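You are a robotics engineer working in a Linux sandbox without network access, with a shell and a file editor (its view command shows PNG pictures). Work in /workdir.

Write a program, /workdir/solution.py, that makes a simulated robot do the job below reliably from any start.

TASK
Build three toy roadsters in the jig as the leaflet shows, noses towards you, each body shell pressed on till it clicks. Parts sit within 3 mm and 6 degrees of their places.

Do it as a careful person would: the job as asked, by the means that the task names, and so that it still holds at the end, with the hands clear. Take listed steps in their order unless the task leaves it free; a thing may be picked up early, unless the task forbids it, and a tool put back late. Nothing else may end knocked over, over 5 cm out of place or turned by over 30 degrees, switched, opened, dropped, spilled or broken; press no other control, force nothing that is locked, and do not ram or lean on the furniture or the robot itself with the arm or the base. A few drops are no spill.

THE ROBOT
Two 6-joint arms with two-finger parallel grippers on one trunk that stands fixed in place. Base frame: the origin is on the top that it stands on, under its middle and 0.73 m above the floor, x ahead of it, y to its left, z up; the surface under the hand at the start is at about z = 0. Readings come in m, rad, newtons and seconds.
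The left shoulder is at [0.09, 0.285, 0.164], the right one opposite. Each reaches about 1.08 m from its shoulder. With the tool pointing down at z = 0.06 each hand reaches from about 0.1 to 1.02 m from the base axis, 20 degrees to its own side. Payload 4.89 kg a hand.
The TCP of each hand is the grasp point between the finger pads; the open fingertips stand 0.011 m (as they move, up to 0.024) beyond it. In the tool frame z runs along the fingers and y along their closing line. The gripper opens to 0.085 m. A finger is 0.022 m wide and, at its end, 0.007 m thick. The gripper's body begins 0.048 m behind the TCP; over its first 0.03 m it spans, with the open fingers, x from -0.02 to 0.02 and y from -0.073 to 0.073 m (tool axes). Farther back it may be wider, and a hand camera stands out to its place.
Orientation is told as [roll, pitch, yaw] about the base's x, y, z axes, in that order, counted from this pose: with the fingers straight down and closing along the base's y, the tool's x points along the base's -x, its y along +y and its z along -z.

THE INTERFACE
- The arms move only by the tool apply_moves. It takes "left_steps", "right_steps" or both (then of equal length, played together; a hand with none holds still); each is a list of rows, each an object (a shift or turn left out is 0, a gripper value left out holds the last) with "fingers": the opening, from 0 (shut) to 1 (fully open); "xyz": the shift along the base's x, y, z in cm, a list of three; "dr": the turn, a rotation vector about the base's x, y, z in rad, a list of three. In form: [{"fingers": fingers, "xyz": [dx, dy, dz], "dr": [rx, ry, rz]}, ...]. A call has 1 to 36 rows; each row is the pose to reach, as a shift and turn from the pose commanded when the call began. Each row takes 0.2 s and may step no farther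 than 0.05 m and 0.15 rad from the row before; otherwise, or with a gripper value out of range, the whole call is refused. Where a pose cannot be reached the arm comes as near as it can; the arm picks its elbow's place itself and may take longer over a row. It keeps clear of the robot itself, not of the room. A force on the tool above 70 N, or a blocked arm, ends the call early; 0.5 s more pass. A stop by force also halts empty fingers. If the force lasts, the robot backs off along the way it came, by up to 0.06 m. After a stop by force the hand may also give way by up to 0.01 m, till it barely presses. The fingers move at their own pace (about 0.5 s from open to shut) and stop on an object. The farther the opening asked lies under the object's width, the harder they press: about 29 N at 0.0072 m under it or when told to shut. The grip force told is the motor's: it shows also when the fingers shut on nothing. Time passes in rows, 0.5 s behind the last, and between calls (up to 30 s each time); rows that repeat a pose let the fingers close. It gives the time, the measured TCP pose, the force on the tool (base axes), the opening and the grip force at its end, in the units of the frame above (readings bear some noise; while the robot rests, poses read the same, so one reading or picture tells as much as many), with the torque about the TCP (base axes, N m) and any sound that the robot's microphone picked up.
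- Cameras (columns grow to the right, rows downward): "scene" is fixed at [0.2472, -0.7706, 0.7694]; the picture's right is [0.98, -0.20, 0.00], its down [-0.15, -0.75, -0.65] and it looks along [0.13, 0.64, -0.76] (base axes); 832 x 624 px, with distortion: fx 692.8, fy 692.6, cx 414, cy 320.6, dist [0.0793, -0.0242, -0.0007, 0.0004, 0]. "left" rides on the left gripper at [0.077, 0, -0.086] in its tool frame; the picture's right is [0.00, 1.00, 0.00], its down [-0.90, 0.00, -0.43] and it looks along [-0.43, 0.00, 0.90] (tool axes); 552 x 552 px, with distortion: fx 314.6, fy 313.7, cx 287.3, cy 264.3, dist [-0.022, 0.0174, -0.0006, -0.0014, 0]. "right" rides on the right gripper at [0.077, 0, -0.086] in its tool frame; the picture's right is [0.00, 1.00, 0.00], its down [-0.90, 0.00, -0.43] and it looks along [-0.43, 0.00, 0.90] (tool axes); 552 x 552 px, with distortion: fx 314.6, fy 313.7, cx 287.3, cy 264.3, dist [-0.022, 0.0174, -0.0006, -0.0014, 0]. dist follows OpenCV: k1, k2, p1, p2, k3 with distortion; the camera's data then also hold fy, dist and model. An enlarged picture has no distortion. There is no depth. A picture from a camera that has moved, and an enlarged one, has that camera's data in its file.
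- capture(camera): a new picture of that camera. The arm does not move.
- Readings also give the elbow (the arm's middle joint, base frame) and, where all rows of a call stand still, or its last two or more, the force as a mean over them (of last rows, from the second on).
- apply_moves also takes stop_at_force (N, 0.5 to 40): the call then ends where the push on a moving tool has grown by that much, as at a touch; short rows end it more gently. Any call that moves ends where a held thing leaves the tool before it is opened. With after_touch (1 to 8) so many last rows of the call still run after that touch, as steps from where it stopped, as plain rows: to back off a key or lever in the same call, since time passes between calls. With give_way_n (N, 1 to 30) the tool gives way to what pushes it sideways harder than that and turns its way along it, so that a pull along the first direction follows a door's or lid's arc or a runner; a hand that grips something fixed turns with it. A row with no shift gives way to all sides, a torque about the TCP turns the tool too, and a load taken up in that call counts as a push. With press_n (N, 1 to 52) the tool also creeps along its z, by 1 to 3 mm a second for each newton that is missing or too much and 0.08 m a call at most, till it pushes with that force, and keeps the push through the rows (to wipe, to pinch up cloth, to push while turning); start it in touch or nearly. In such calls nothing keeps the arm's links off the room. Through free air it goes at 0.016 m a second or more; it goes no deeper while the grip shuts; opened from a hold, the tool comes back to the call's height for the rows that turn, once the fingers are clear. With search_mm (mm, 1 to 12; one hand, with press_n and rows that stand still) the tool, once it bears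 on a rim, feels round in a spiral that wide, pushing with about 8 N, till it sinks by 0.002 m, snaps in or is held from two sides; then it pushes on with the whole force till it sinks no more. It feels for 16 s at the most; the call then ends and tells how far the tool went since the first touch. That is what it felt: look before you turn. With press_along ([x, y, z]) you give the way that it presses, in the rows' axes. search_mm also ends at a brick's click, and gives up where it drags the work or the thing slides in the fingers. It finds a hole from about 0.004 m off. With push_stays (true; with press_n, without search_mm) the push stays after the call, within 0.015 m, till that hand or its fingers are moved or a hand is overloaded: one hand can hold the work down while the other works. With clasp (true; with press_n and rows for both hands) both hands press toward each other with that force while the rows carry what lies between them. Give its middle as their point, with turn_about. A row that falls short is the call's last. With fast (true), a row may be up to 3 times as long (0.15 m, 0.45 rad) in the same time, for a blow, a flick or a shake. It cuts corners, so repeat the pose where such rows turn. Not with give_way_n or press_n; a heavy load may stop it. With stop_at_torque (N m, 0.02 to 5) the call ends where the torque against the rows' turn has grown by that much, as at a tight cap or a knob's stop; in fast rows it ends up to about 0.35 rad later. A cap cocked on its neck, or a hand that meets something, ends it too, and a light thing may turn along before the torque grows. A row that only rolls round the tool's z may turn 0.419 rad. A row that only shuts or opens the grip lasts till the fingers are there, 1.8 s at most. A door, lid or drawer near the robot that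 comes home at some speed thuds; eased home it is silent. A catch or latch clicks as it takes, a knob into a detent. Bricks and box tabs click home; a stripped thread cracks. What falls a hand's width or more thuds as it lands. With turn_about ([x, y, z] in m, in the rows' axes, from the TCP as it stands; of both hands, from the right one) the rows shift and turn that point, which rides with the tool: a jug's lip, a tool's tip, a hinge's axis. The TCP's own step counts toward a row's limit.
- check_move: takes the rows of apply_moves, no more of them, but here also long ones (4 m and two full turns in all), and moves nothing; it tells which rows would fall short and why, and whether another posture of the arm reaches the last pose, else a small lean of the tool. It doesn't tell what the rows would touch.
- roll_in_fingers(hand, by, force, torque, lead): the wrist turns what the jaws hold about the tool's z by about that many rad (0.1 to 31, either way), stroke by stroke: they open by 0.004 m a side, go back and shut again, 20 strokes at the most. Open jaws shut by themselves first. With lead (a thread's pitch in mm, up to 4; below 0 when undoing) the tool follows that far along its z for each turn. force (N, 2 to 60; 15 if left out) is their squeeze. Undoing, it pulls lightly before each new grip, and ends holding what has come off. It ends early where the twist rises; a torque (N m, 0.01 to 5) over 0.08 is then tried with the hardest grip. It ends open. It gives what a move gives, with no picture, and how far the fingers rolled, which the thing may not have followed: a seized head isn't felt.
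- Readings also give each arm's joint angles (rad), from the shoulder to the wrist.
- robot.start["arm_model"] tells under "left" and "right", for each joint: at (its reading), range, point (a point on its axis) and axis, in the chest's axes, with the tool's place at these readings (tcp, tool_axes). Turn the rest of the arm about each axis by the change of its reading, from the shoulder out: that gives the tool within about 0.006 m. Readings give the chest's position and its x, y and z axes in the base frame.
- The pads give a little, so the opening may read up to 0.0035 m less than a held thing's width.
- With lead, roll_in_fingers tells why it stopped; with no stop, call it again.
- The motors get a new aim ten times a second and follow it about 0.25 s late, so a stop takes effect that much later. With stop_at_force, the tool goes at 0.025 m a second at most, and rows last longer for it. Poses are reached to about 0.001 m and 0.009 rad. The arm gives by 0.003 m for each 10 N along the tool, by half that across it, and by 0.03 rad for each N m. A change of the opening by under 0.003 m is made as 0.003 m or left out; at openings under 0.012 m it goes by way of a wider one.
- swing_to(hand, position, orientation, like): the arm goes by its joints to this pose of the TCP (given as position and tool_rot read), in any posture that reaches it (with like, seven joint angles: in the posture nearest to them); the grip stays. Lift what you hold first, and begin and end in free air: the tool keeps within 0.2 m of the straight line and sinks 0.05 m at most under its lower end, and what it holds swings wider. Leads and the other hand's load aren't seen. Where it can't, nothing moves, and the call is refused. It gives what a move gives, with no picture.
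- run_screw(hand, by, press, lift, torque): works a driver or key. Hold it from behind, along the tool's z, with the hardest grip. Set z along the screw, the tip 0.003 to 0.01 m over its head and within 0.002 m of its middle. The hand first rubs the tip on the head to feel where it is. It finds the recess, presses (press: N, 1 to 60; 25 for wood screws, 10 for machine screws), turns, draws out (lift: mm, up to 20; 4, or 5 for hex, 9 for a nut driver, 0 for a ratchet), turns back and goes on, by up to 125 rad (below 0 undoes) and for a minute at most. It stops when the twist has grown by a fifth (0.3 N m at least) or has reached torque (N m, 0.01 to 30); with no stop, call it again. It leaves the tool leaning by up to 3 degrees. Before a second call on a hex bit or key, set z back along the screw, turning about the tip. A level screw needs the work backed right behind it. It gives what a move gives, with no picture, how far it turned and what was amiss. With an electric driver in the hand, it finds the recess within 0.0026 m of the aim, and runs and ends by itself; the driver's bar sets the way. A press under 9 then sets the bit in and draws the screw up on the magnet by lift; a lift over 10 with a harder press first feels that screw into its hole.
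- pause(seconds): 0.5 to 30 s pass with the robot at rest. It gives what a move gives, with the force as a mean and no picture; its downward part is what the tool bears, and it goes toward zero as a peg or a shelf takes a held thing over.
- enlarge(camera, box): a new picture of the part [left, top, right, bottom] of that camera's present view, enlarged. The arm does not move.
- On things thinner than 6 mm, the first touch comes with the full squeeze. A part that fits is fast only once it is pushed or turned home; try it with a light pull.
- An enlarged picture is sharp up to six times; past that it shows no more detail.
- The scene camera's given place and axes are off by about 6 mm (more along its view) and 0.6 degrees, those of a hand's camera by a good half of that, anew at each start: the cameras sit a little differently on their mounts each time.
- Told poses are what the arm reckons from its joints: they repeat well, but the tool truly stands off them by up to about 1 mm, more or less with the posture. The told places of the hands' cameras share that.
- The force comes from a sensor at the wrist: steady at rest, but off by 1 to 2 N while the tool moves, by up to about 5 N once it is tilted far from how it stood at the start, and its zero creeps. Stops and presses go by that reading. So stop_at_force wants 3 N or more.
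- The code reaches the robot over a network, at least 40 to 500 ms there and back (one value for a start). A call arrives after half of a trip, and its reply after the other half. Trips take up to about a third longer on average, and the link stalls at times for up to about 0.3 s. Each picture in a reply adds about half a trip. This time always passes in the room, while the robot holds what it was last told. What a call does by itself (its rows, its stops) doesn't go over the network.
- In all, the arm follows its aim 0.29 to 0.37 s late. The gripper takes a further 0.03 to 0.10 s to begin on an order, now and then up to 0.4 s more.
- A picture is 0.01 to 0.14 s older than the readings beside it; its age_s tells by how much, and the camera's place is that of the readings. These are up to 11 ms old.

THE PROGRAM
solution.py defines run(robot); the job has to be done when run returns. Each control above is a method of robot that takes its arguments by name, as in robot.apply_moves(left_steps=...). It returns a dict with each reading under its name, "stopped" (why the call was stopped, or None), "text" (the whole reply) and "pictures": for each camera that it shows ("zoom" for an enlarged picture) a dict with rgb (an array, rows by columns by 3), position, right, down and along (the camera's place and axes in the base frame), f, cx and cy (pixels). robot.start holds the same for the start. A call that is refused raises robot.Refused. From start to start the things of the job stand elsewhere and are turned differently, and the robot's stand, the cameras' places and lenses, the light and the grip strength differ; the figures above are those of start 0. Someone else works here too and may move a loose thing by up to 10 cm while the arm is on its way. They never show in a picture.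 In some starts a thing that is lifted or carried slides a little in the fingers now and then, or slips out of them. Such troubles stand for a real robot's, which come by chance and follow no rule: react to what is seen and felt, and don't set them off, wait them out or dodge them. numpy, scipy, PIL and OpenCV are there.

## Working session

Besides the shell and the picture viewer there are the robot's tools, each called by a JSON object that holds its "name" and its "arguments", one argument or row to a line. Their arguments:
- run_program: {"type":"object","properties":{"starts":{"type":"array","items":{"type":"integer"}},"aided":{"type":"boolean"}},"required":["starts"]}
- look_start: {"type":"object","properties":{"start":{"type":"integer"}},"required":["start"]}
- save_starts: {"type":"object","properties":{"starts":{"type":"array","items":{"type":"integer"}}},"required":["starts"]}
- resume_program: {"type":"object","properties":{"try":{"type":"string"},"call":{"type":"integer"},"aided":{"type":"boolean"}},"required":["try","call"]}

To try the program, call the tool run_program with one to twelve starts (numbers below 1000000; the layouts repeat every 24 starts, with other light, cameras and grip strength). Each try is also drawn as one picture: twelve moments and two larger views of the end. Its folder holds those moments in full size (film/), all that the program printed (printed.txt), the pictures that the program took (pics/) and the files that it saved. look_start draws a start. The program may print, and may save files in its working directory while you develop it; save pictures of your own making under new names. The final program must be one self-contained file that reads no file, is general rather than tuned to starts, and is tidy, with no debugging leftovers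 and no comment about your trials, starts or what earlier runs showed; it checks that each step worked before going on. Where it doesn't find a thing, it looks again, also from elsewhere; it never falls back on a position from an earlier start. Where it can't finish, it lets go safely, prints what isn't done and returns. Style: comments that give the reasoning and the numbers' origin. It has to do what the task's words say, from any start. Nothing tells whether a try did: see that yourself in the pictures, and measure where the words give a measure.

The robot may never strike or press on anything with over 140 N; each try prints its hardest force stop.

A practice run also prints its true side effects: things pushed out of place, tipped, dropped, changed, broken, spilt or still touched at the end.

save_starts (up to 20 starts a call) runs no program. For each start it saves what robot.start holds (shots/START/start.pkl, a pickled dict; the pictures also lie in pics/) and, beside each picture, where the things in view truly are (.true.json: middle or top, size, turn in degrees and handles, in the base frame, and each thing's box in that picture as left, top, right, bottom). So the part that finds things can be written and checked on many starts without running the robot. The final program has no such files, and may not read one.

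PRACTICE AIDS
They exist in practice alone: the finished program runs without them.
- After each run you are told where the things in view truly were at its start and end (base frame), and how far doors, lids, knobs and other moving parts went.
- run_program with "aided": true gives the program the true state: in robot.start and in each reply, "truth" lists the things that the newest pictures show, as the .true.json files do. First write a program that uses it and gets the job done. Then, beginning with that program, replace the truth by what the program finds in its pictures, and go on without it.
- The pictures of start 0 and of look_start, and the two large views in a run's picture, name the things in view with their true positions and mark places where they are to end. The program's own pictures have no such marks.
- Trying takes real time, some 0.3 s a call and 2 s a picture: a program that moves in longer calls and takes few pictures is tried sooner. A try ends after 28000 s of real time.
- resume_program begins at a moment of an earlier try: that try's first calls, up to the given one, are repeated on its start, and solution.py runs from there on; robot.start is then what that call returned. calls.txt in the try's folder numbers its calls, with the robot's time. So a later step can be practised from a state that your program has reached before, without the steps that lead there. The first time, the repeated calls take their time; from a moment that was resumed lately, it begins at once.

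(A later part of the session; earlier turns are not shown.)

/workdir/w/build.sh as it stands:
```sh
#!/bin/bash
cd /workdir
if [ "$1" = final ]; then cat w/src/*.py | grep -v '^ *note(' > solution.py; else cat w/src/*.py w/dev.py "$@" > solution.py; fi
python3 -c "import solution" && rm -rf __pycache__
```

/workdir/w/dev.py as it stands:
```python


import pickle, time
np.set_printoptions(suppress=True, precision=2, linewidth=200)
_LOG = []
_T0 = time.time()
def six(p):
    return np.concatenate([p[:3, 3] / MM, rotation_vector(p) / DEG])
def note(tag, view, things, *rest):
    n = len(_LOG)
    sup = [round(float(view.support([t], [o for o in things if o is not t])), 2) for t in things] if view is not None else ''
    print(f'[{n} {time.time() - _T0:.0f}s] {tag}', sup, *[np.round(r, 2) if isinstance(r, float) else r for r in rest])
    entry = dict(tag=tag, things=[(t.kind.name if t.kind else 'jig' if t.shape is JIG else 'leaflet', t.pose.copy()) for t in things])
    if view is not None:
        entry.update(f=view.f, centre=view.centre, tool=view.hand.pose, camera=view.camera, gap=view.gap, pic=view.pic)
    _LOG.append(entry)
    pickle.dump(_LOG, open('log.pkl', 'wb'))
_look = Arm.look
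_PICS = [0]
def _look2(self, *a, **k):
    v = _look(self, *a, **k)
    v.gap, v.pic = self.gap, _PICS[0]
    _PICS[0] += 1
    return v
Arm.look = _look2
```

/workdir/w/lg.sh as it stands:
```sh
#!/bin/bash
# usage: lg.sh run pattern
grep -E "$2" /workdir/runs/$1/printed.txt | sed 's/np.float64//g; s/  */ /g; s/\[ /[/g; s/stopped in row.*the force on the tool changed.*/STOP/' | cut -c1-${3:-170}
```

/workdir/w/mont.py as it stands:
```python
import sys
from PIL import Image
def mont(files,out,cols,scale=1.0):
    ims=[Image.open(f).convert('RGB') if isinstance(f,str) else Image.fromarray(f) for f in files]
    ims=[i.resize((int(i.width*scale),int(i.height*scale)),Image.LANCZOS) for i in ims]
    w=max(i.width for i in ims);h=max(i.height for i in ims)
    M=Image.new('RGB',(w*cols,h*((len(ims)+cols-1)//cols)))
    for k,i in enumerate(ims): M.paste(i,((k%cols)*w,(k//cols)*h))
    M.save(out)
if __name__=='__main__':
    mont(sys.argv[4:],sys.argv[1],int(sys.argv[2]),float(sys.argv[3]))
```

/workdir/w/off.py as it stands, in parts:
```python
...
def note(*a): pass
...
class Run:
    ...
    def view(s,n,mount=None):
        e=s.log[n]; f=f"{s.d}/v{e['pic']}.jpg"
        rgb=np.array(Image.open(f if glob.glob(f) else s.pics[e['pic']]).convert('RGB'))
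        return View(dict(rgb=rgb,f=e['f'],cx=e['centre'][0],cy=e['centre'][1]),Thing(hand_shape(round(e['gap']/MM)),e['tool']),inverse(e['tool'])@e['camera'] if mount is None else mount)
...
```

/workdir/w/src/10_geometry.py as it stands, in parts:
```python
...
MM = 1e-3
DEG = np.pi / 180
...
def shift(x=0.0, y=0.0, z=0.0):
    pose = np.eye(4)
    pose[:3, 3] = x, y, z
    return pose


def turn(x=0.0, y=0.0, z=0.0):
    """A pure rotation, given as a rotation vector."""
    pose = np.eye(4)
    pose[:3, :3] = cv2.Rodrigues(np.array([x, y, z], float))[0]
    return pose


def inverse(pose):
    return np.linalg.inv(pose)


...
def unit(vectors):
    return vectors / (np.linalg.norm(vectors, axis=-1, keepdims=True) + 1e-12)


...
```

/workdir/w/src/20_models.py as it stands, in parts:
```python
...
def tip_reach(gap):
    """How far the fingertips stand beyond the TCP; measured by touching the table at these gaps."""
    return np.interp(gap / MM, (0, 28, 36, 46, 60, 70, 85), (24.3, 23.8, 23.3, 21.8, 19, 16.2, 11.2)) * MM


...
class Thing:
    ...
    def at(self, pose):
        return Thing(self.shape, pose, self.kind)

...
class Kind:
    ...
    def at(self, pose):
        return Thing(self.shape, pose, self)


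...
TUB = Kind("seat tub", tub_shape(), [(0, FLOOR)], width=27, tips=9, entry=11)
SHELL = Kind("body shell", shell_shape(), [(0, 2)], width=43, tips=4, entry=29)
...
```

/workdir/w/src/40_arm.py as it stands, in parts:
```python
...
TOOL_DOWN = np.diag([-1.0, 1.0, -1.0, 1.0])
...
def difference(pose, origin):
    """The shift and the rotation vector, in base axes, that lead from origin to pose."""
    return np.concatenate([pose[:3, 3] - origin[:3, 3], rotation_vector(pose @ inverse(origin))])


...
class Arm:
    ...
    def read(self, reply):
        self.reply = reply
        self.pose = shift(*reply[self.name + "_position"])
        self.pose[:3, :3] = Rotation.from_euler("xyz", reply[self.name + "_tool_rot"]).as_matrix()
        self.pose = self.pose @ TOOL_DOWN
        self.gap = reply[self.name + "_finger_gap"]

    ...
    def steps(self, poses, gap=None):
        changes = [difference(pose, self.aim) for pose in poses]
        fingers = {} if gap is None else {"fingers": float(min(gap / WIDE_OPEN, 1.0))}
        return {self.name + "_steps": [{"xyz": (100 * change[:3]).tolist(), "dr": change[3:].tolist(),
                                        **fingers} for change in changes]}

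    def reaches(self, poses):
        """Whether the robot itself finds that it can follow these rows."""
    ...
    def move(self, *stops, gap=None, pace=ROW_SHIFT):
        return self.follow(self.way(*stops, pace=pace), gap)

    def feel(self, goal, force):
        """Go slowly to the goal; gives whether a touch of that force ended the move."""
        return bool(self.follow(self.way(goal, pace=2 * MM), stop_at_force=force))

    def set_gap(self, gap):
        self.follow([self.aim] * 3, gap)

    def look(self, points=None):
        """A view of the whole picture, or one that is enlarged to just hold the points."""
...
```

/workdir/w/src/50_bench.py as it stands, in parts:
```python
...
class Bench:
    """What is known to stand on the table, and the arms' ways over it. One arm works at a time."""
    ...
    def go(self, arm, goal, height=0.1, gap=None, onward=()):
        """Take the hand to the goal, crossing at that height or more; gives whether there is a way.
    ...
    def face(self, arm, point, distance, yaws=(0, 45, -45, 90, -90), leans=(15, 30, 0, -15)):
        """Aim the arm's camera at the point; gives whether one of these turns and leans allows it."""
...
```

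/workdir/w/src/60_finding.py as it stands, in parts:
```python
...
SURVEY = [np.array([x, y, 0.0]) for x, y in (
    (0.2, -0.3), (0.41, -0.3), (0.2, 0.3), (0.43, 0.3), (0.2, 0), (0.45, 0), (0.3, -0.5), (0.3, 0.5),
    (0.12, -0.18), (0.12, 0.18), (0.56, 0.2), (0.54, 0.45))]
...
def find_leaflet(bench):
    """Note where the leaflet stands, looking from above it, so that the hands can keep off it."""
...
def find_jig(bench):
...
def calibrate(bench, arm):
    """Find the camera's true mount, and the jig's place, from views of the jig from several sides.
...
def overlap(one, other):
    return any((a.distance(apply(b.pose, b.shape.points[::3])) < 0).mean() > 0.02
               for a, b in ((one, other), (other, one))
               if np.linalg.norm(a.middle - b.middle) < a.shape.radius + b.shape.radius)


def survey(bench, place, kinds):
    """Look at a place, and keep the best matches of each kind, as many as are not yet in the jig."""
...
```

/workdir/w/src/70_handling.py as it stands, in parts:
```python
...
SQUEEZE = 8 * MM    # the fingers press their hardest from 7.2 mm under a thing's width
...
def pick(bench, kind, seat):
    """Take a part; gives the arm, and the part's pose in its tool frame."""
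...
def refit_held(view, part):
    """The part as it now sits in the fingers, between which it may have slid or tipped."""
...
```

View /workdir/w/a.png

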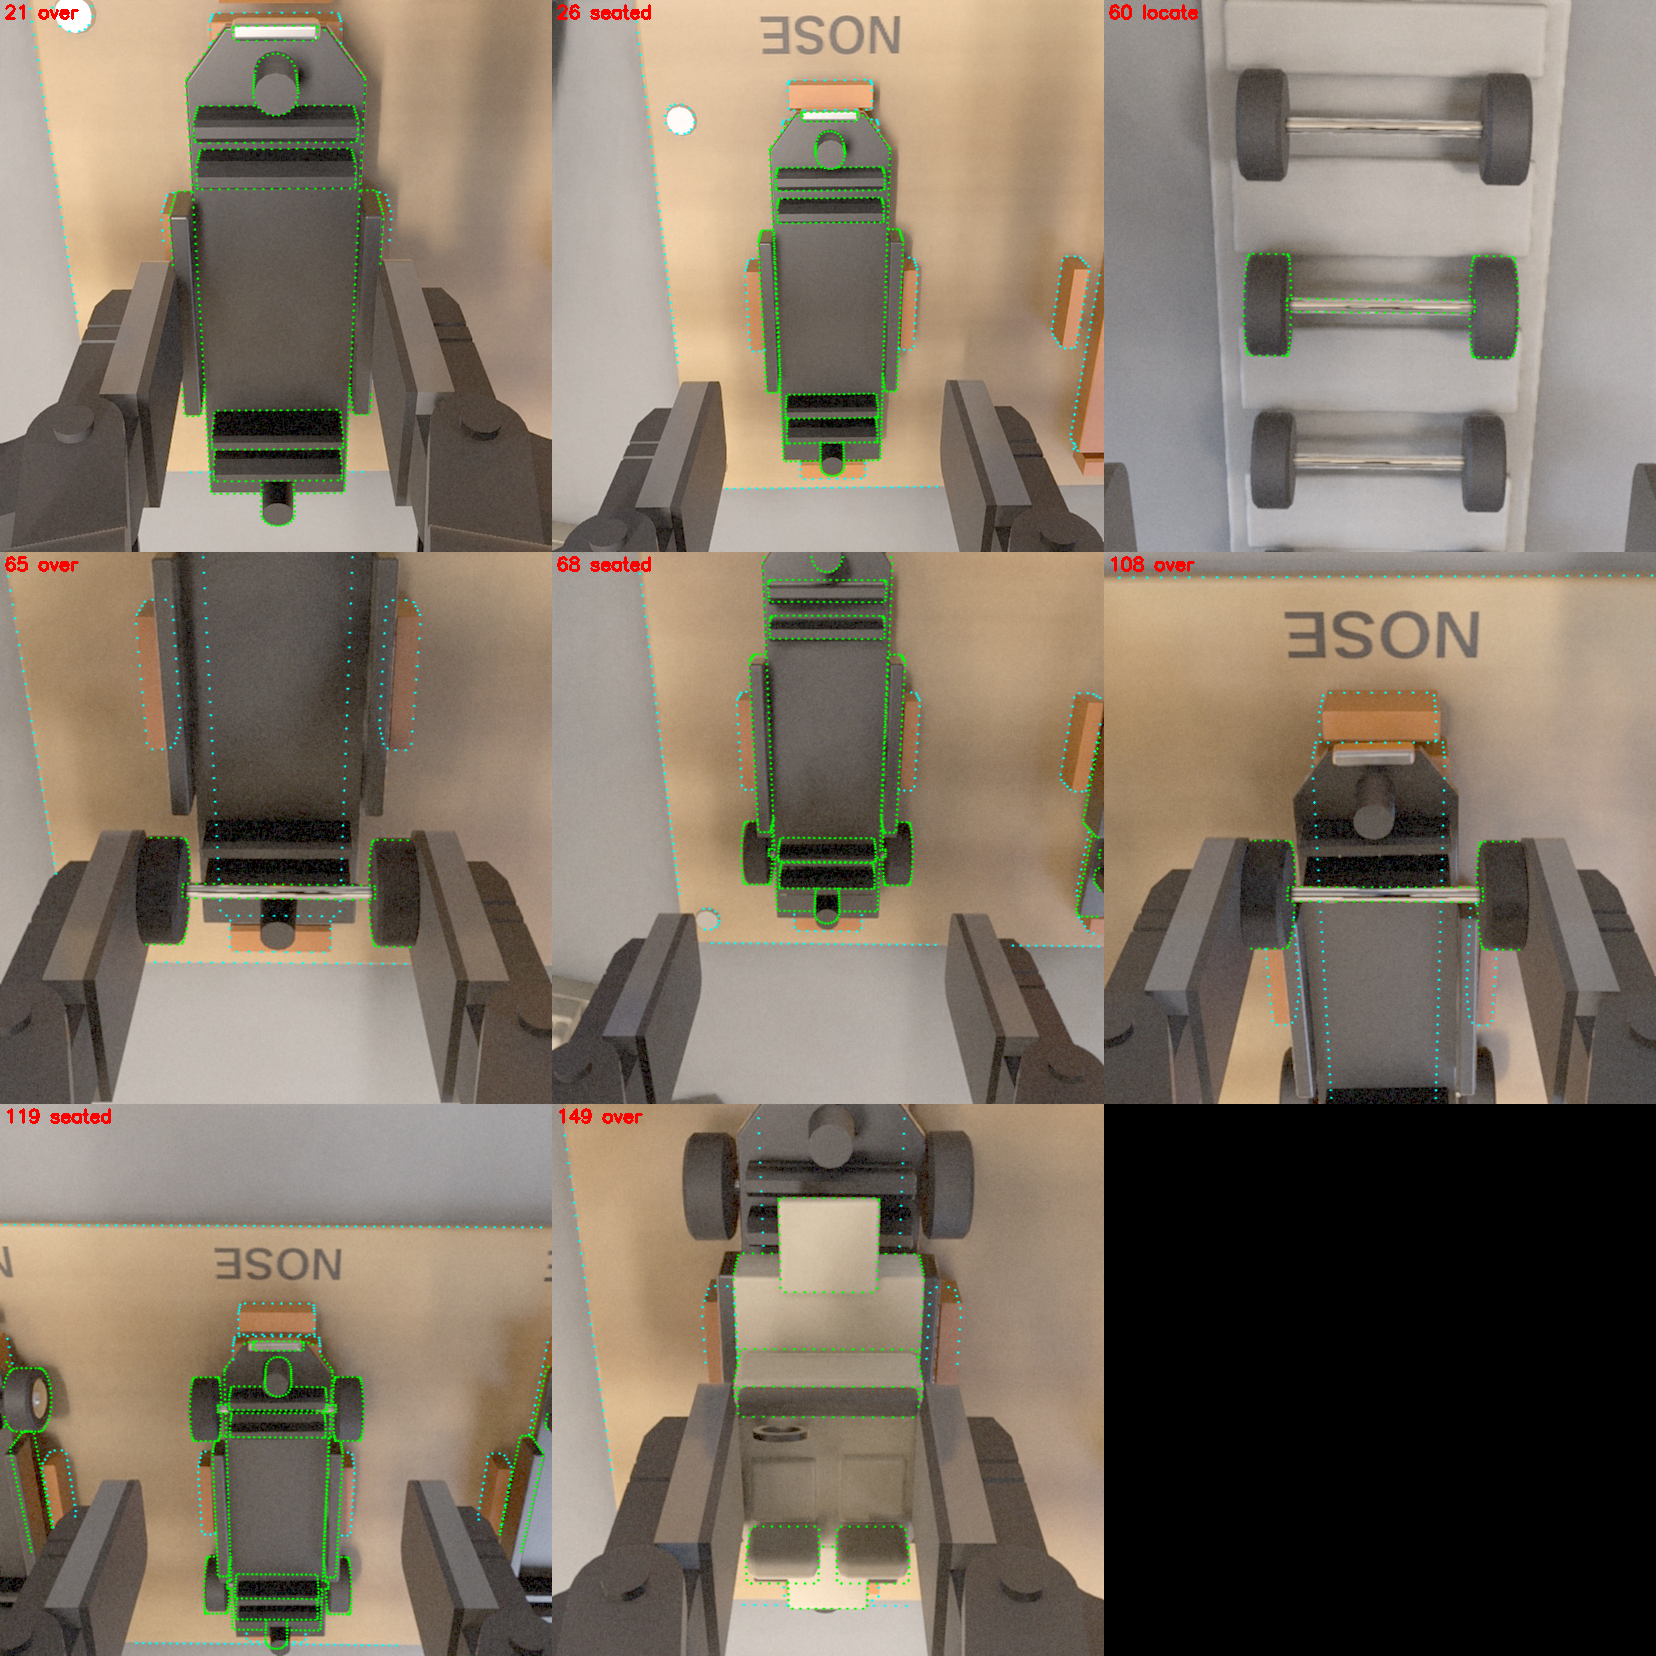

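```bash
cd /workdir; python3 w/off.py 009_start16 169 174 179 186 191 195 198 200 205; w/lg.sh 009_start16 '^\[(17[0-9]|18[2-9]|19[016])'
```

```text
[170 766s] closed 41.5 [-0.25 -0.06 -0.63 0.22 -0.08 0.15] [0.6, -0.9, 0.8] 26.9
[171 772s] held 0.77 [1.98 -0.05 -1.05 0.21 -0.88 -0.14] 0.86 [1.37 0.15 -4.55 0.2 3.71 0.08]
[172 772s] over [0.86, 0.61] [1.06 0.03 32.49 0.43 3.86 -0.44] jig [282.19 -29.58 -0.39 -0.34 0.5 0.41]
[173 776s] held 0.84 [-0.02 0.09 0.43 0.21 -0.4 0.05] 0.86 [0.7 0.24 3.4 0.25 -4.95 0.3 ]
[174 777s] over [0.84, 0.7] [0.5 -0.23 28.76 0.53 -0.24 0.1 ] jig [281.82 -29.92 -0.15 -0.36 0.49 0.38]
[175 779s] entry [-0.31 0.05 28.75 0.1 -0.02 0.15]
[176 787s] touch [-0.04 0.33 -2.17 0.21 0.55 0.28] [1.5, -1.4, 7.7] None
[177 787s] text clock: 610.2
[178 793s] press [1.18 0.83 -5.73 0.49 -0.2 0.29] clock: 613.2
[179 799s] seated [0.91, 0.87, 0.0, 0.77, 0.0, 0.0, 0.94, 0.86, 0.92, 0.0, 0.0, 0.33, 0.0, 0.0] [-0.27 0.63 -0.22 0.61 0.18 0.48] jig [281.65 -30.09 -0.09 -0.41 0.53 0.2 
[182 816s] closed 41.5 [-0.17 -0.26 -0.14 0.05 -0.18 0.06] [1.0, 1.0, -0.4] 26.2
[183 824s] held 0.88 [1.47 0.38 -0.98 0.6 -0.81 0.2 ] 0.87 [1.73 0.32 -1.27 0.55 -0.9 0.15]
[184 824s] over [0.88, 0.48] [1.01 0.58 35.47 0.31 -0.66 0.78] jig [281.58 -30.1 -0. -0.37 0.51 -0.2 ]
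[185 828s] held 0.86 [0.07 0.15 -0.1 0.37 -0.08 0.07] 0.87 [-0.25 -0.16 -2.45 0.36 2.88 -0.37]
[186 829s] over [0.86, 0.46] [-0.39 -0.01 29.2 0.33 -0.08 0.52] jig [281.51 -30. -0.16 -0.35 0.5 -0.34]
[187 831s] entry [-0.35 -0.18 29.3 -0.19 0.03 -0. ]
[188 839s] touch [1.55 -0.25 -1.08 -0.2 -0.42 -0.01] [1.1, 0.5, 1.5] STOP
[189 839s] text clock: 650.4
[190 844s] press [2.36 -0.35 -2.76 0.2 -0.83 0.16] clock: 653.5
[191 850s] seated [0.84, 0.83, 0.0, 0.0, 0.47, 0.0, 0.0, 0.88, 0.86, 0.79, 0.56, 0.0, 0.49, 0.0, 0.82] [0.44 -0.65 -0.42 0.27 -0.3 -0.23] jig [281.74 -30.18 0.07 -0.41 0.
[196 875s] closed 41.5 [-0.04 -0.51 -0.12 0.2 0. -0.06] [0.8, 1.4, 1.5] 24.9
```

View /workdir/w/a.png

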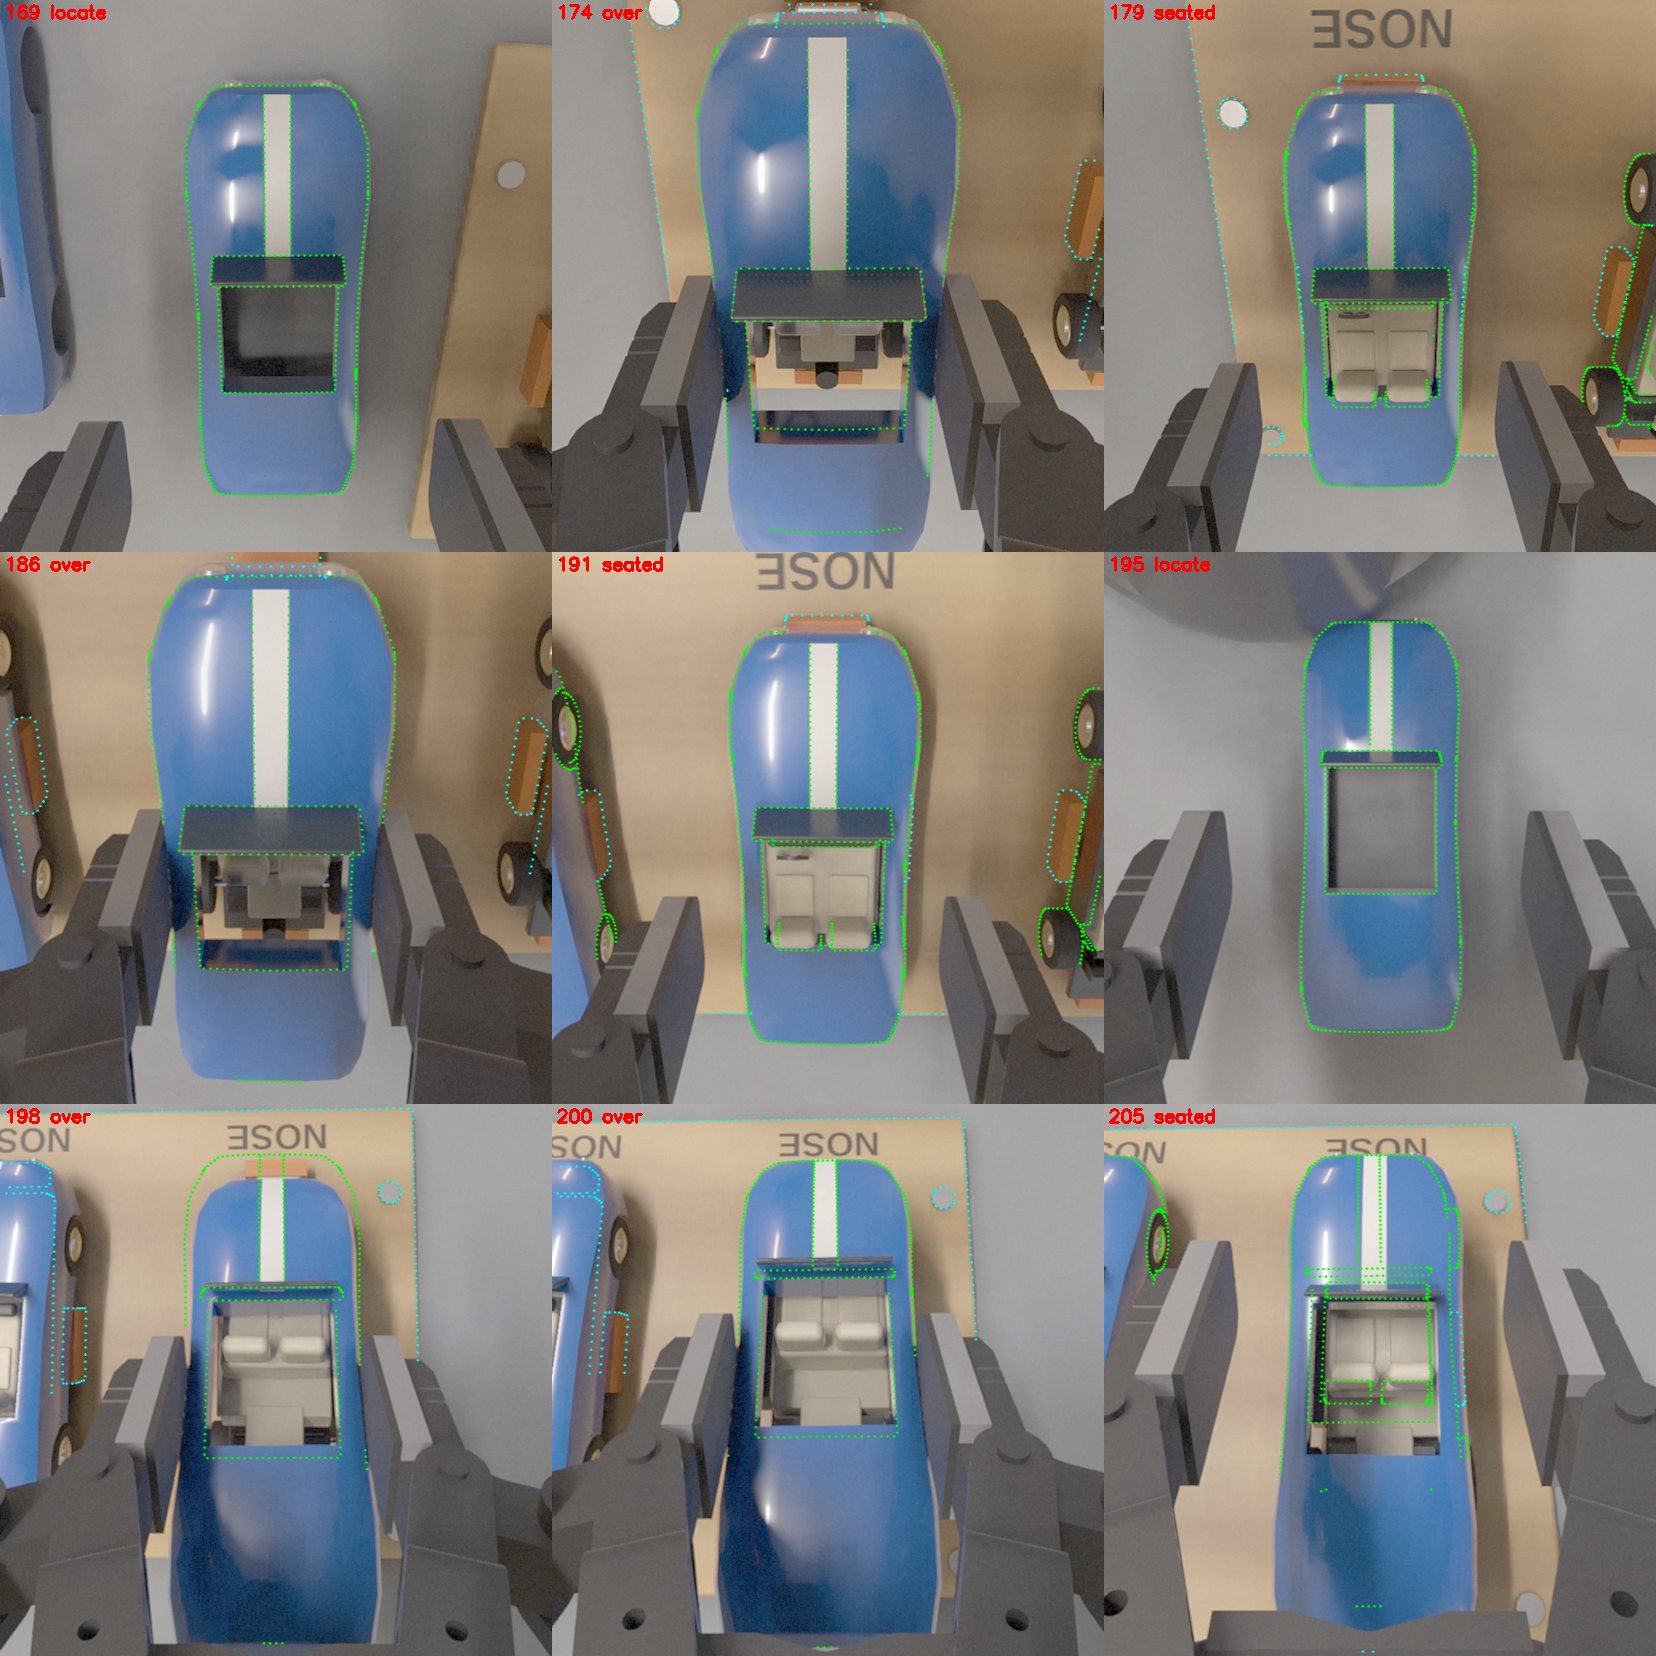

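```bash
cd /workdir; tail -14 runs/009_start16/calls.txt | cut -c1-330; cat w/fitshape.py; python3 - <<'E'
exec(open('/workdir/w/off.py').read().split("if __name__")[0])
R=Run('009_start0')
ns=[n for n,e in enumerate(R.log) if e['tag']=='over' and e['things'][0][0]=='body shell']; print(ns)
R2=Run('009_start16')
ims=[R2.view(186).image.astype(np.uint8),R.view(ns[-1]).image.astype(np.uint8)]
mont(ims,'w/a.png',2,1.6)
E
```

```text
357 667.8 s apply_moves
358 672.2 s apply_moves
359 674.7 s apply_moves
360 675.1 s check_move
361 679.5 s apply_moves
362 679.8 s enlarge
363 682.0 s apply_moves
364 682.3 s enlarge
365 684.5 s apply_moves
366 686.5 s apply_moves
367 689.5 s apply_moves
368 691.7 s apply_moves
369 693.3 s apply_moves
370 693.6 s enlarge
import pickle,sys,json,numpy;numpy.set_printoptions(suppress=True)
exec(open('/workdir/w/src/10_geometry.py').read())
sys.path.insert(0,'/workdir/w')
from mont import mont
def chassis(p):
    L,W,t=p['L'],p['W'],p['t']
    a,g,w,h=p['ax'],p['g'],p['w'],p['rh']
    rib=lambda s:prism('y',-p['rw'],p['rw'],[(a+s*g,t),(a+s*w,t),(a+s*w,h-1),(a+s*(w-.8),h),(a+s*(g+1.6),h),(a+s*g,h-2)])
    return [prism('z',0,t,[(L,-W),(L,W),(-p['nx'],W),(-L,p['nw']),(-L,-p['nw']),(-p['nx'],-W)]),
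      *mirrored('y',box(-p['sl'],p['sl'],p['si'],p['so'],0,p['sh'])),*mirrored('x',rib(1),rib(-1),prism('z',t,p['ph'],circle(p['px'],0,p['pr'],12))),
      box(-p['b0'],-p['b1'],-p['bw'],p['bw'],t,p['bh'])],[]
def tub(p):
    return [box(-p['L'],p['L'],-p['W'],p['W'],0,p['h']),*mirrored('x',box(p['t0'],p['t1'],-p['tw'],p['tw'],p['tz0'],p['tz1'])),
      box(p['u0'],p['u1'],-p['uw'],p['uw'],p['h'],p['uh']),box(p['d0'],p['d1'],-p['dw'],p['dw'],p['uh'],p['dh']),
      *mirrored('y',box(p['s0'],p['s1'],p['sy0'],p['sy1'],p['uh'],p['sh']))],[]
def axle(p):
    return [*mirrored('y',prism('y',p['i'],p['o'],circle(0,0,p['r'],20))),prism('y',-p['i'],p['i'],circle(0,0,p['rr'],8))],[]
def jig(p):
    b,h,s=p['b'],p['h'],p['s']
    out=[box(p['x0'],p['x1'],-p['W'],p['W'],0,b)]
    for k in (-1,0,1):
        n=[box(-p['pl'],p['pl'],-p['pw'],p['pw'],b,h),
           *[prism('y',-p['ew'],p['ew'],[(g*e0,b),(g*e1,b),(g*e1,s),(g*(e0+1),s),(g*e0,s-1.2)]) for g,e0,e1 in ((1,p['e0'],p['e1']),(-1,p['f0'],p['f1']))],
           *mirrored('y',prism('x',-p['sl'],p['sl'],[(p['s0'],b),(p['s1'],b),(p['s1'],p['ss']),(p['s0']+1,p['ss']),(p['s0'],p['ss']-1.5)]))]
        out+=[q+[0,k*p['pitch'],0] for q in n]
    out+=mirrored('y',prism('z',b,p['ch'],circle(p['cx0'],p['cy'],p['cr'],12)),prism('z',b,p['ch'],circle(p['cx1'],p['cy'],p['cr'],12)))
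    return out,[]
XS=[-57,-53,-45,-33,-18,0,18,33,46,55,57]
def shell(p):
    rings=[]
    xs=[p['xn']]+XS[1:-1]+[p['xt']]
    for i,x in enumerate(xs):
        w,h=p['w%d'%i],p['h%d'%i]
        half=[(w*p['k0'],0),(w,h*p['z1']),(w*p['k2'],h*p['z2']),(w*p['k3'],h*p['z3']),(w*.45,h*p['z4'])]
        rings.append([(x,y,z) for y,z in half+[(0,h)]+[(-y,z) for y,z in half[::-1]]])
    hs=[p['h%d'%i] for i in range(len(xs))]
    up=(0,0,1)
    lines=[(l,up) for l in mirrored('y',[(x,p['sw'],np.interp(x,xs,hs)+p['sz']) for x in (xs[0],-53,-45,-33,-21)])]
    lines.append(([(p['c0'],p['cw'],p['cz0']),(p['c1'],p['cw'],p['cz1']),(p['c1'],0,p['cz2']),(p['c1'],-p['cw'],p['cz1']),(p['c0'],-p['cw'],p['cz0'])],up))
    an=np.linspace(0,np.pi,9)
    for sy in (-1,1):
        for l in mirrored('x',[(p['ax']+p['ar']*np.cos(a),sy*p['ay'],p['az']+p['ar']*np.sin(a)) for a in an]): lines.append((l,(0,sy,0)))
    ws=np.array([[(p['g0']-p['gt'],y,p['gz0']),(p['g0']+p['gt'],y,p['gz0']),(p['g1']+p['gt'],y,p['gz1']),(p['g1']-p['gt'],y,p['gz1'])] for y in (-p['gw'],p['gw'])])
    return [np.array(rings,float),ws],lines
P=dict(chassis=dict(L=52,W=15,t=3,ax=33,g=1.8,w=5.8,rh=11,rw=13.5,nx=44,nw=8,sl=23,si=15,so=18,sh=10,ph=14,px=45,pr=3.3,b0=52.5,b1=50,bw=7,bh=5.5),
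 tub=dict(L=26.3,W=14,h=8,t0=24,t1=38.5,tw=7,tz0=8.2,tz1=9.6,u0=-15,u1=17,uw=13.5,uh=18,d0=-14,d1=-10,dw=13,dh=21,s0=12.5,s1=17,sy0=1.5,sy1=12.5,sh=26),
 axle=dict(i=16,o=22.8,r=9,rr=1.25),
 jig=dict(b=6,h=14,s=16,ss=16,x0=-80,x1=69,W=134,pl=49.8,pw=11.5,ew=10,e0=51.6,e1=57.4,f0=53.1,f1=59,sl=12,s0=19,s1=23,pitch=88,ch=7.5,cx0=-51,cx1=58,cy=126,cr=3.5),
 shell=dict(xn=-57,xt=57,**{'w%d'%i:v for i,v in enumerate([13,19,22,23,22,21.7,22,23,22.5,20,16])},**{'h%d'%i:v for i,v in enumerate([12,14.5,17.5,20,21,21,21.5,21.5,20.5,18,15])},
   k0=.99,z1=.45,k2=.95,z2=.7,k3=.84,z3=.88,z4=.98,sw=3,sz=0.1,c0=-15,c1=19,cw=15.3,cz0=20,cz1=20,cz2=21.5,ax=33,ar=10.5,ay=22.7,az=1.5,g0=-19,g1=-15.5,gz0=20,gz1=29,gt=.6,gw=16.3))
F=dict(chassis=chassis,tub=tub,axle=axle,jig=jig,shell=shell)
L=pickle.load(open('/workdir/runs/004_start7/log.pkl','rb'))+pickle.load(open('/workdir/runs/005_start7/log.pkl','rb'))
def field(rgb):
    im=cv2.GaussianBlur(np.sqrt(rgb.astype(np.float32)*255),(0,0),0.8)
    gx=cv2.Sobel(im,-1,1,0,scale=1/8);gy=cv2.Sobel(im,-1,0,1,scale=1/8)
    return np.dstack([(gx*gx-gy*gy).mean(2),(2*gx*gy).mean(2)])
for z in L:
    T=np.eye(4);T[:3,:3]=Rotation.from_matrix(np.array([z['right'],z['down'],z['along']]).T).as_matrix();T[:3,3]=z['position']+[0.0002,0.0013,0];z['T']=T;z['E']=field(z['rgb'])
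O=[['jig',[281,-30,0,-0.15],[0,1,2,3,4,5,6,26,27,28,29]],['chassis',[316,247,0,3],[7,8,9,10,11,33,34]],['axle',[456,228,13,123],[12,13,14,15]],['tub',[323,-258,0,92],[16,17,18,19,20,37]],['shell',[220,-216,0,-9],[21,22,23,24,25,38,39]]]
def pr(z,q): return np.stack([z['cx']+z['f']*q[:,0]/q[:,2],z['cy']+z['f']*q[:,1]/q[:,2]],1)
def match(z,S,T,reach):
    idx=S.outline(inverse(T)[:3,3]); q=apply(T,S.points[idx]); uv=pr(z,q); t=unit(pr(z,q+1e-4*S.tangents[idx]@T[:3,:3].T)-uv); n=t[:,::-1]*[1,-1]
    ok=(uv>4).all(1)&(uv<548).all(1); idx,q,uv,n,t=idx[ok],q[ok],uv[ok],n[ok],t[ok]
    R=int(max(3,reach*z['f']/q[:,2].mean())); o=np.arange(-R,R+1)
    g=(uv[:,None]+o[None,:,None]*n[:,None]).astype(np.float32); e=cv2.remap(z['E'],g[...,0],g[...,1],cv2.INTER_LINEAR)
    r=np.sqrt(np.maximum(0,e[...,0]*(n[:,:1]**2-n[:,1:]**2)+e[...,1]*2*n[:,:1]*n[:,1:]))
    pk=(r[:,1:-1]>r[:,:-2])&(r[:,1:-1]>=r[:,2:])&(r[:,1:-1]>1.5)
    k=(pk*r[:,1:-1]*np.exp(-(o[1:-1]/R)**2*1.5)).argmax(1)+1; i=np.arange(len(k)); ok=pk.any(1)
    d=o[k]+.5*(r[i,k-1]-r[i,k+1])/(r[i,k-1]-2*r[i,k]+r[i,k+1]-1e-9)
    return idx[ok],(uv+d[:,None]*n)[ok],n[ok],np.minimum(1,r[i,k]/5)[ok],uv
if __name__=='__main__':
    # x: cam 6, per-object pose 4, shape params, per-view 6
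    names=[('cam',i) for i in range(6)]; x=[0]*6; sig=[3,3,3,.4,.4,.4]
    for k,(n,p0,vs) in enumerate(O):
        names+=[(k,i) for i in range(4)]; x+=p0; sig+=[10,10,.5,3] if n=='jig' else [.7,.7,.5,.4]
        for a,v in P[n].items(): names.append((n,a)); x.append(v); sig.append(.04 if n=='shell' and a[0] in 'kz' else 1.5)
        for v in vs: names+=[('v%d'%v,i) for i in range(3)]; x+=[0]*3; sig+=[.3]*3
    x=np.array(x,float); x0=x.copy(); sig=np.array(sig,float); I={n:i for i,n in enumerate(names)}
    def TT(x,k,v):
        o=x[I[k,0]:I[k,0]+4]; d=x[I['v%d'%v,0]:][:3]
        return inverse(shift(*d*MM)@L[v]['T']@shift(*x[:3]*MM)@turn(*x[3:6]*DEG))@shift(*o[:3]*MM)@turn(z=o[3]*DEG)
    def par(x,n): return {a:x[I[n,a]] for a in P[n]}
    def edges(n,p):
        lo,li=F[n](p); return np.concatenate([Shape._edges_of(r) for r in lo]+[[(a,b,f,(0,0,0)) for a,b in zip(c,c[1:])] for c,f in li])
    for it,reach in enumerate([4,4,3,3,2,2,2,1,1,1,1,1,1,1,.7,.7,.7,.6,.6]):
        s=sig.copy()
        if it<7:
            for nme,i in I.items():
                if nme[0] in P: s[i]=1e-4
        H=np.diag(1/s**2); g=(x-x0)/s**2; st=[]
        for k,(n,p0,vs) in enumerate(O):
            if n=='jig' and it<6: continue
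            p=par(x,n); S=Shape(*F[n](p),spacing=1.0,skin=.5 if n=='shell' else .15)
            dP={}
            for a in p:
                e=edges(n,{**p,a:p[a]+1e-3}); dP[a]=(e[S.edge_of,0]+S.share*(e[S.edge_of,1]-e[S.edge_of,0]))*MM
            rr=[]
            for v in vs:
                rch=reach if (n=='jig' or it<6) else min(reach,2)
                z=L[v]; T=TT(x,k,v); idx,tg,nn,w,_=match(z,S,T,rch*MM)
                sc=apply(T,S.points[idx])[:,2]/z['f']/MM
                res=lambda T,pts:((pr(z,apply(T,pts[idx]))-tg)*nn).sum(1)*sc
                r=res(T,S.points); cols=list(range(6))+[I[k,i] for i in range(4)]+[I['v%d'%v,i] for i in range(3)]; J=[]
                for c in cols:
                    y=x.copy(); y[c]+=1e-3; J.append((res(TT(y,k,v),S.points)-r)/1e-3)
                for a in p: cols.append(I[n,a]); J.append((res(T,dP[a])-r)/1e-3)
                J=np.array(J).T; w=w*S.weights[idx]/(1+(r/(rch*.25))**2)/(.5*max(1,rch))**2
                H[np.ix_(cols,cols)]+=J.T@(J*w[:,None]); g[cols]+=J.T@(w*r); rr+=list(abs(r))
            st.append((n,round(float(np.median(rr)),3)))
        x-=np.linalg.solve(H,g)
    print(st,x[:6].round(2))
    ims=[]
    for k,(n,p0,vs) in enumerate(O):
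        print(n,x[I[k,0]:][:4].round(2),' '.join('%s=%.2f'%kv for kv in par(x,n).items()))
        print('   view offsets rms',np.array([x[I['v%d'%v,0]:][:3] for v in vs]).std(0).round(2))
        S=Shape(*F[n](par(x,n)),skin=.5 if n=='shell' else .15)
        for v in vs:
            if v in (0,2,5,6):
                im=((L[v]['rgb']/255)**.7*255).astype(np.uint8)
                for u in match(L[v],S,TT(x,k,v),1e-3)[4]: cv2.circle(im,tuple((u*16).astype(int)),14,(0,255,0),-1,cv2.LINE_AA,4)
                ims.append(im)
    mont(ims,'/workdir/w/a.png',4,.87)
[213, 215, 225, 227, 237, 239]
```

View /workdir/w/a.png

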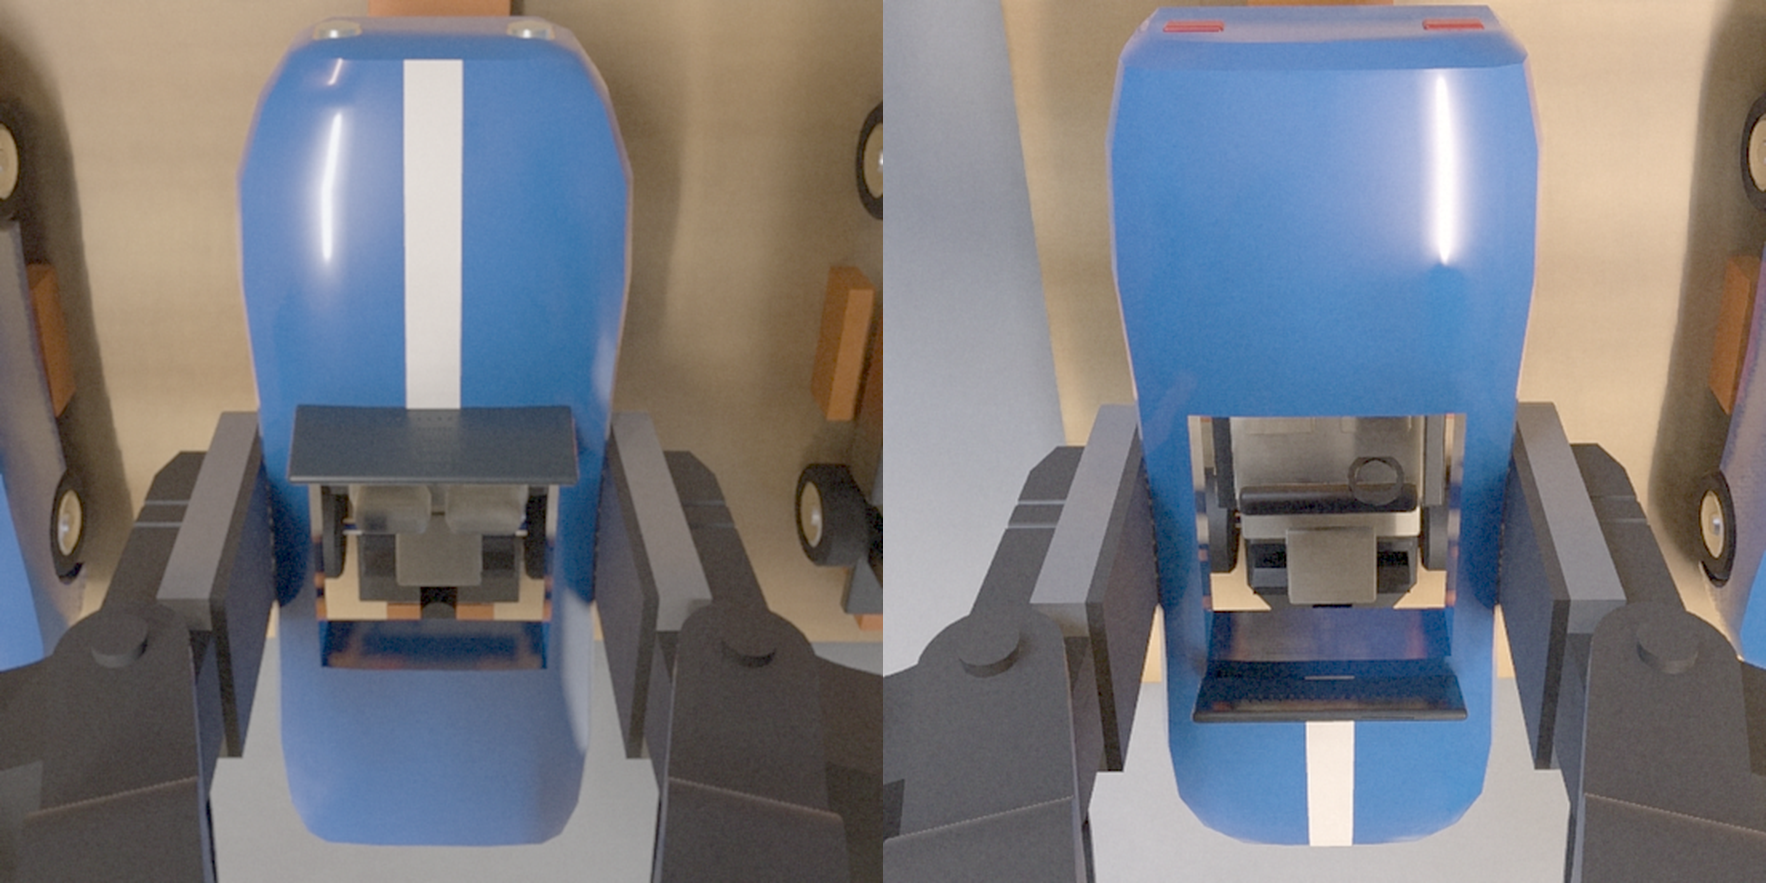

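```bash
cd /workdir; python3 - <<'E'
p='/workdir/w/src/40_arm.py'; s=open(p).read()
s=s.replace('''        changes = [difference(pose, self.aim) for pose in poses]
''','''        changes = [difference(pose, self.aim) for pose in poses]
        for before, change in zip(changes, changes[1:]):
            # Past half a turn a rotation vector flips over, which would read as a jump.
            if np.linalg.norm(change[3:] - before[3:]) > np.pi:
                change[3:] -= 2 * np.pi * unit(change[3:])
''')
open(p,'w').write(s)
p='/workdir/w/src/60_finding.py'; s=open(p).read()
s=s.replace("< 0).mean() > 0.02","< 0.5 * MM).mean() > 0.05")
open(p,'w').write(s)
E
cat > w/probe.py <<'E'


def run(robot):
    bench = Bench(robot)
    find_leaflet(bench)
    find_jig(bench)
    R, L = bench.arms
    calibrate(bench, R)
    bench.arms = [R]
    survey(bench, SURVEY[0], [SHELL, TUB])
    for kind, spot in ((SHELL, shift(.45, 0.03)), (TUB, shift(.45, 0.03))):
        arm, held = pick(bench, kind, spot)
        home = arm.aim
        def inhand(tag):
            part = kind.at(arm.pose @ held)
            v = arm.look(part.corners); part = kind.at(v.hand.pose @ held)
            note(tag, v, [part], six(part.pose)); refit_held(v, part)
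        inhand('closed')
        arm.move(shift(z=.03) @ arm.aim); inhand('lifted')
        bench.go(arm, shift(z=.01) @ spot @ inverse(held)); inhand('carried')
        arm.feel(shift(z=.0005) @ spot @ inverse(held), 4)
        arm.set_gap(.085); inhand('open')
        part = kind.at(spot)
        for yaw, leans in ((0, (-45, -15, 35)), (-45, (-25,)), (-90, (-45, 10)), (45, (10,)), (90, (-50, -20)), (135, (-25,)), (180, (-45, -15, 35))):
            for lean in leans:
                if bench.face(arm, part.middle, 0.15, (yaw,), (lean,)):
                    note('round', arm.look(part.corners), [part], yaw, lean)
        bench.go(arm, shift(z=.03) @ spot @ inverse(held), gap=kind.width + .012)
        lean = 30
        hold = shift(z=kind.tips + 11 * MM * abs(np.sin(lean * DEG))) @ turn(y=lean * DEG) @ TOOL_DOWN @ shift(z=-tip_reach(kind.width))
        arm.move(shift(z=.02) @ spot @ hold); arm.feel(spot @ hold, 5)
        home = home @ held
        held = inverse(hold)
        inhand('lean open'); arm.set_gap(kind.width - SQUEEZE); inhand('lean closed')
        arm.move(shift(z=.03) @ arm.aim); inhand('lean lifted')
        bench.go(arm, shift(z=.01) @ home @ hold); inhand('lean carried')
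        arm.feel(shift(z=.0005) @ home @ hold, 4); arm.set_gap(kind.width + .01); arm.move(shift(z=.06) @ arm.aim)
E
w/build.sh w/probe.py
```

```text
(no output)
```

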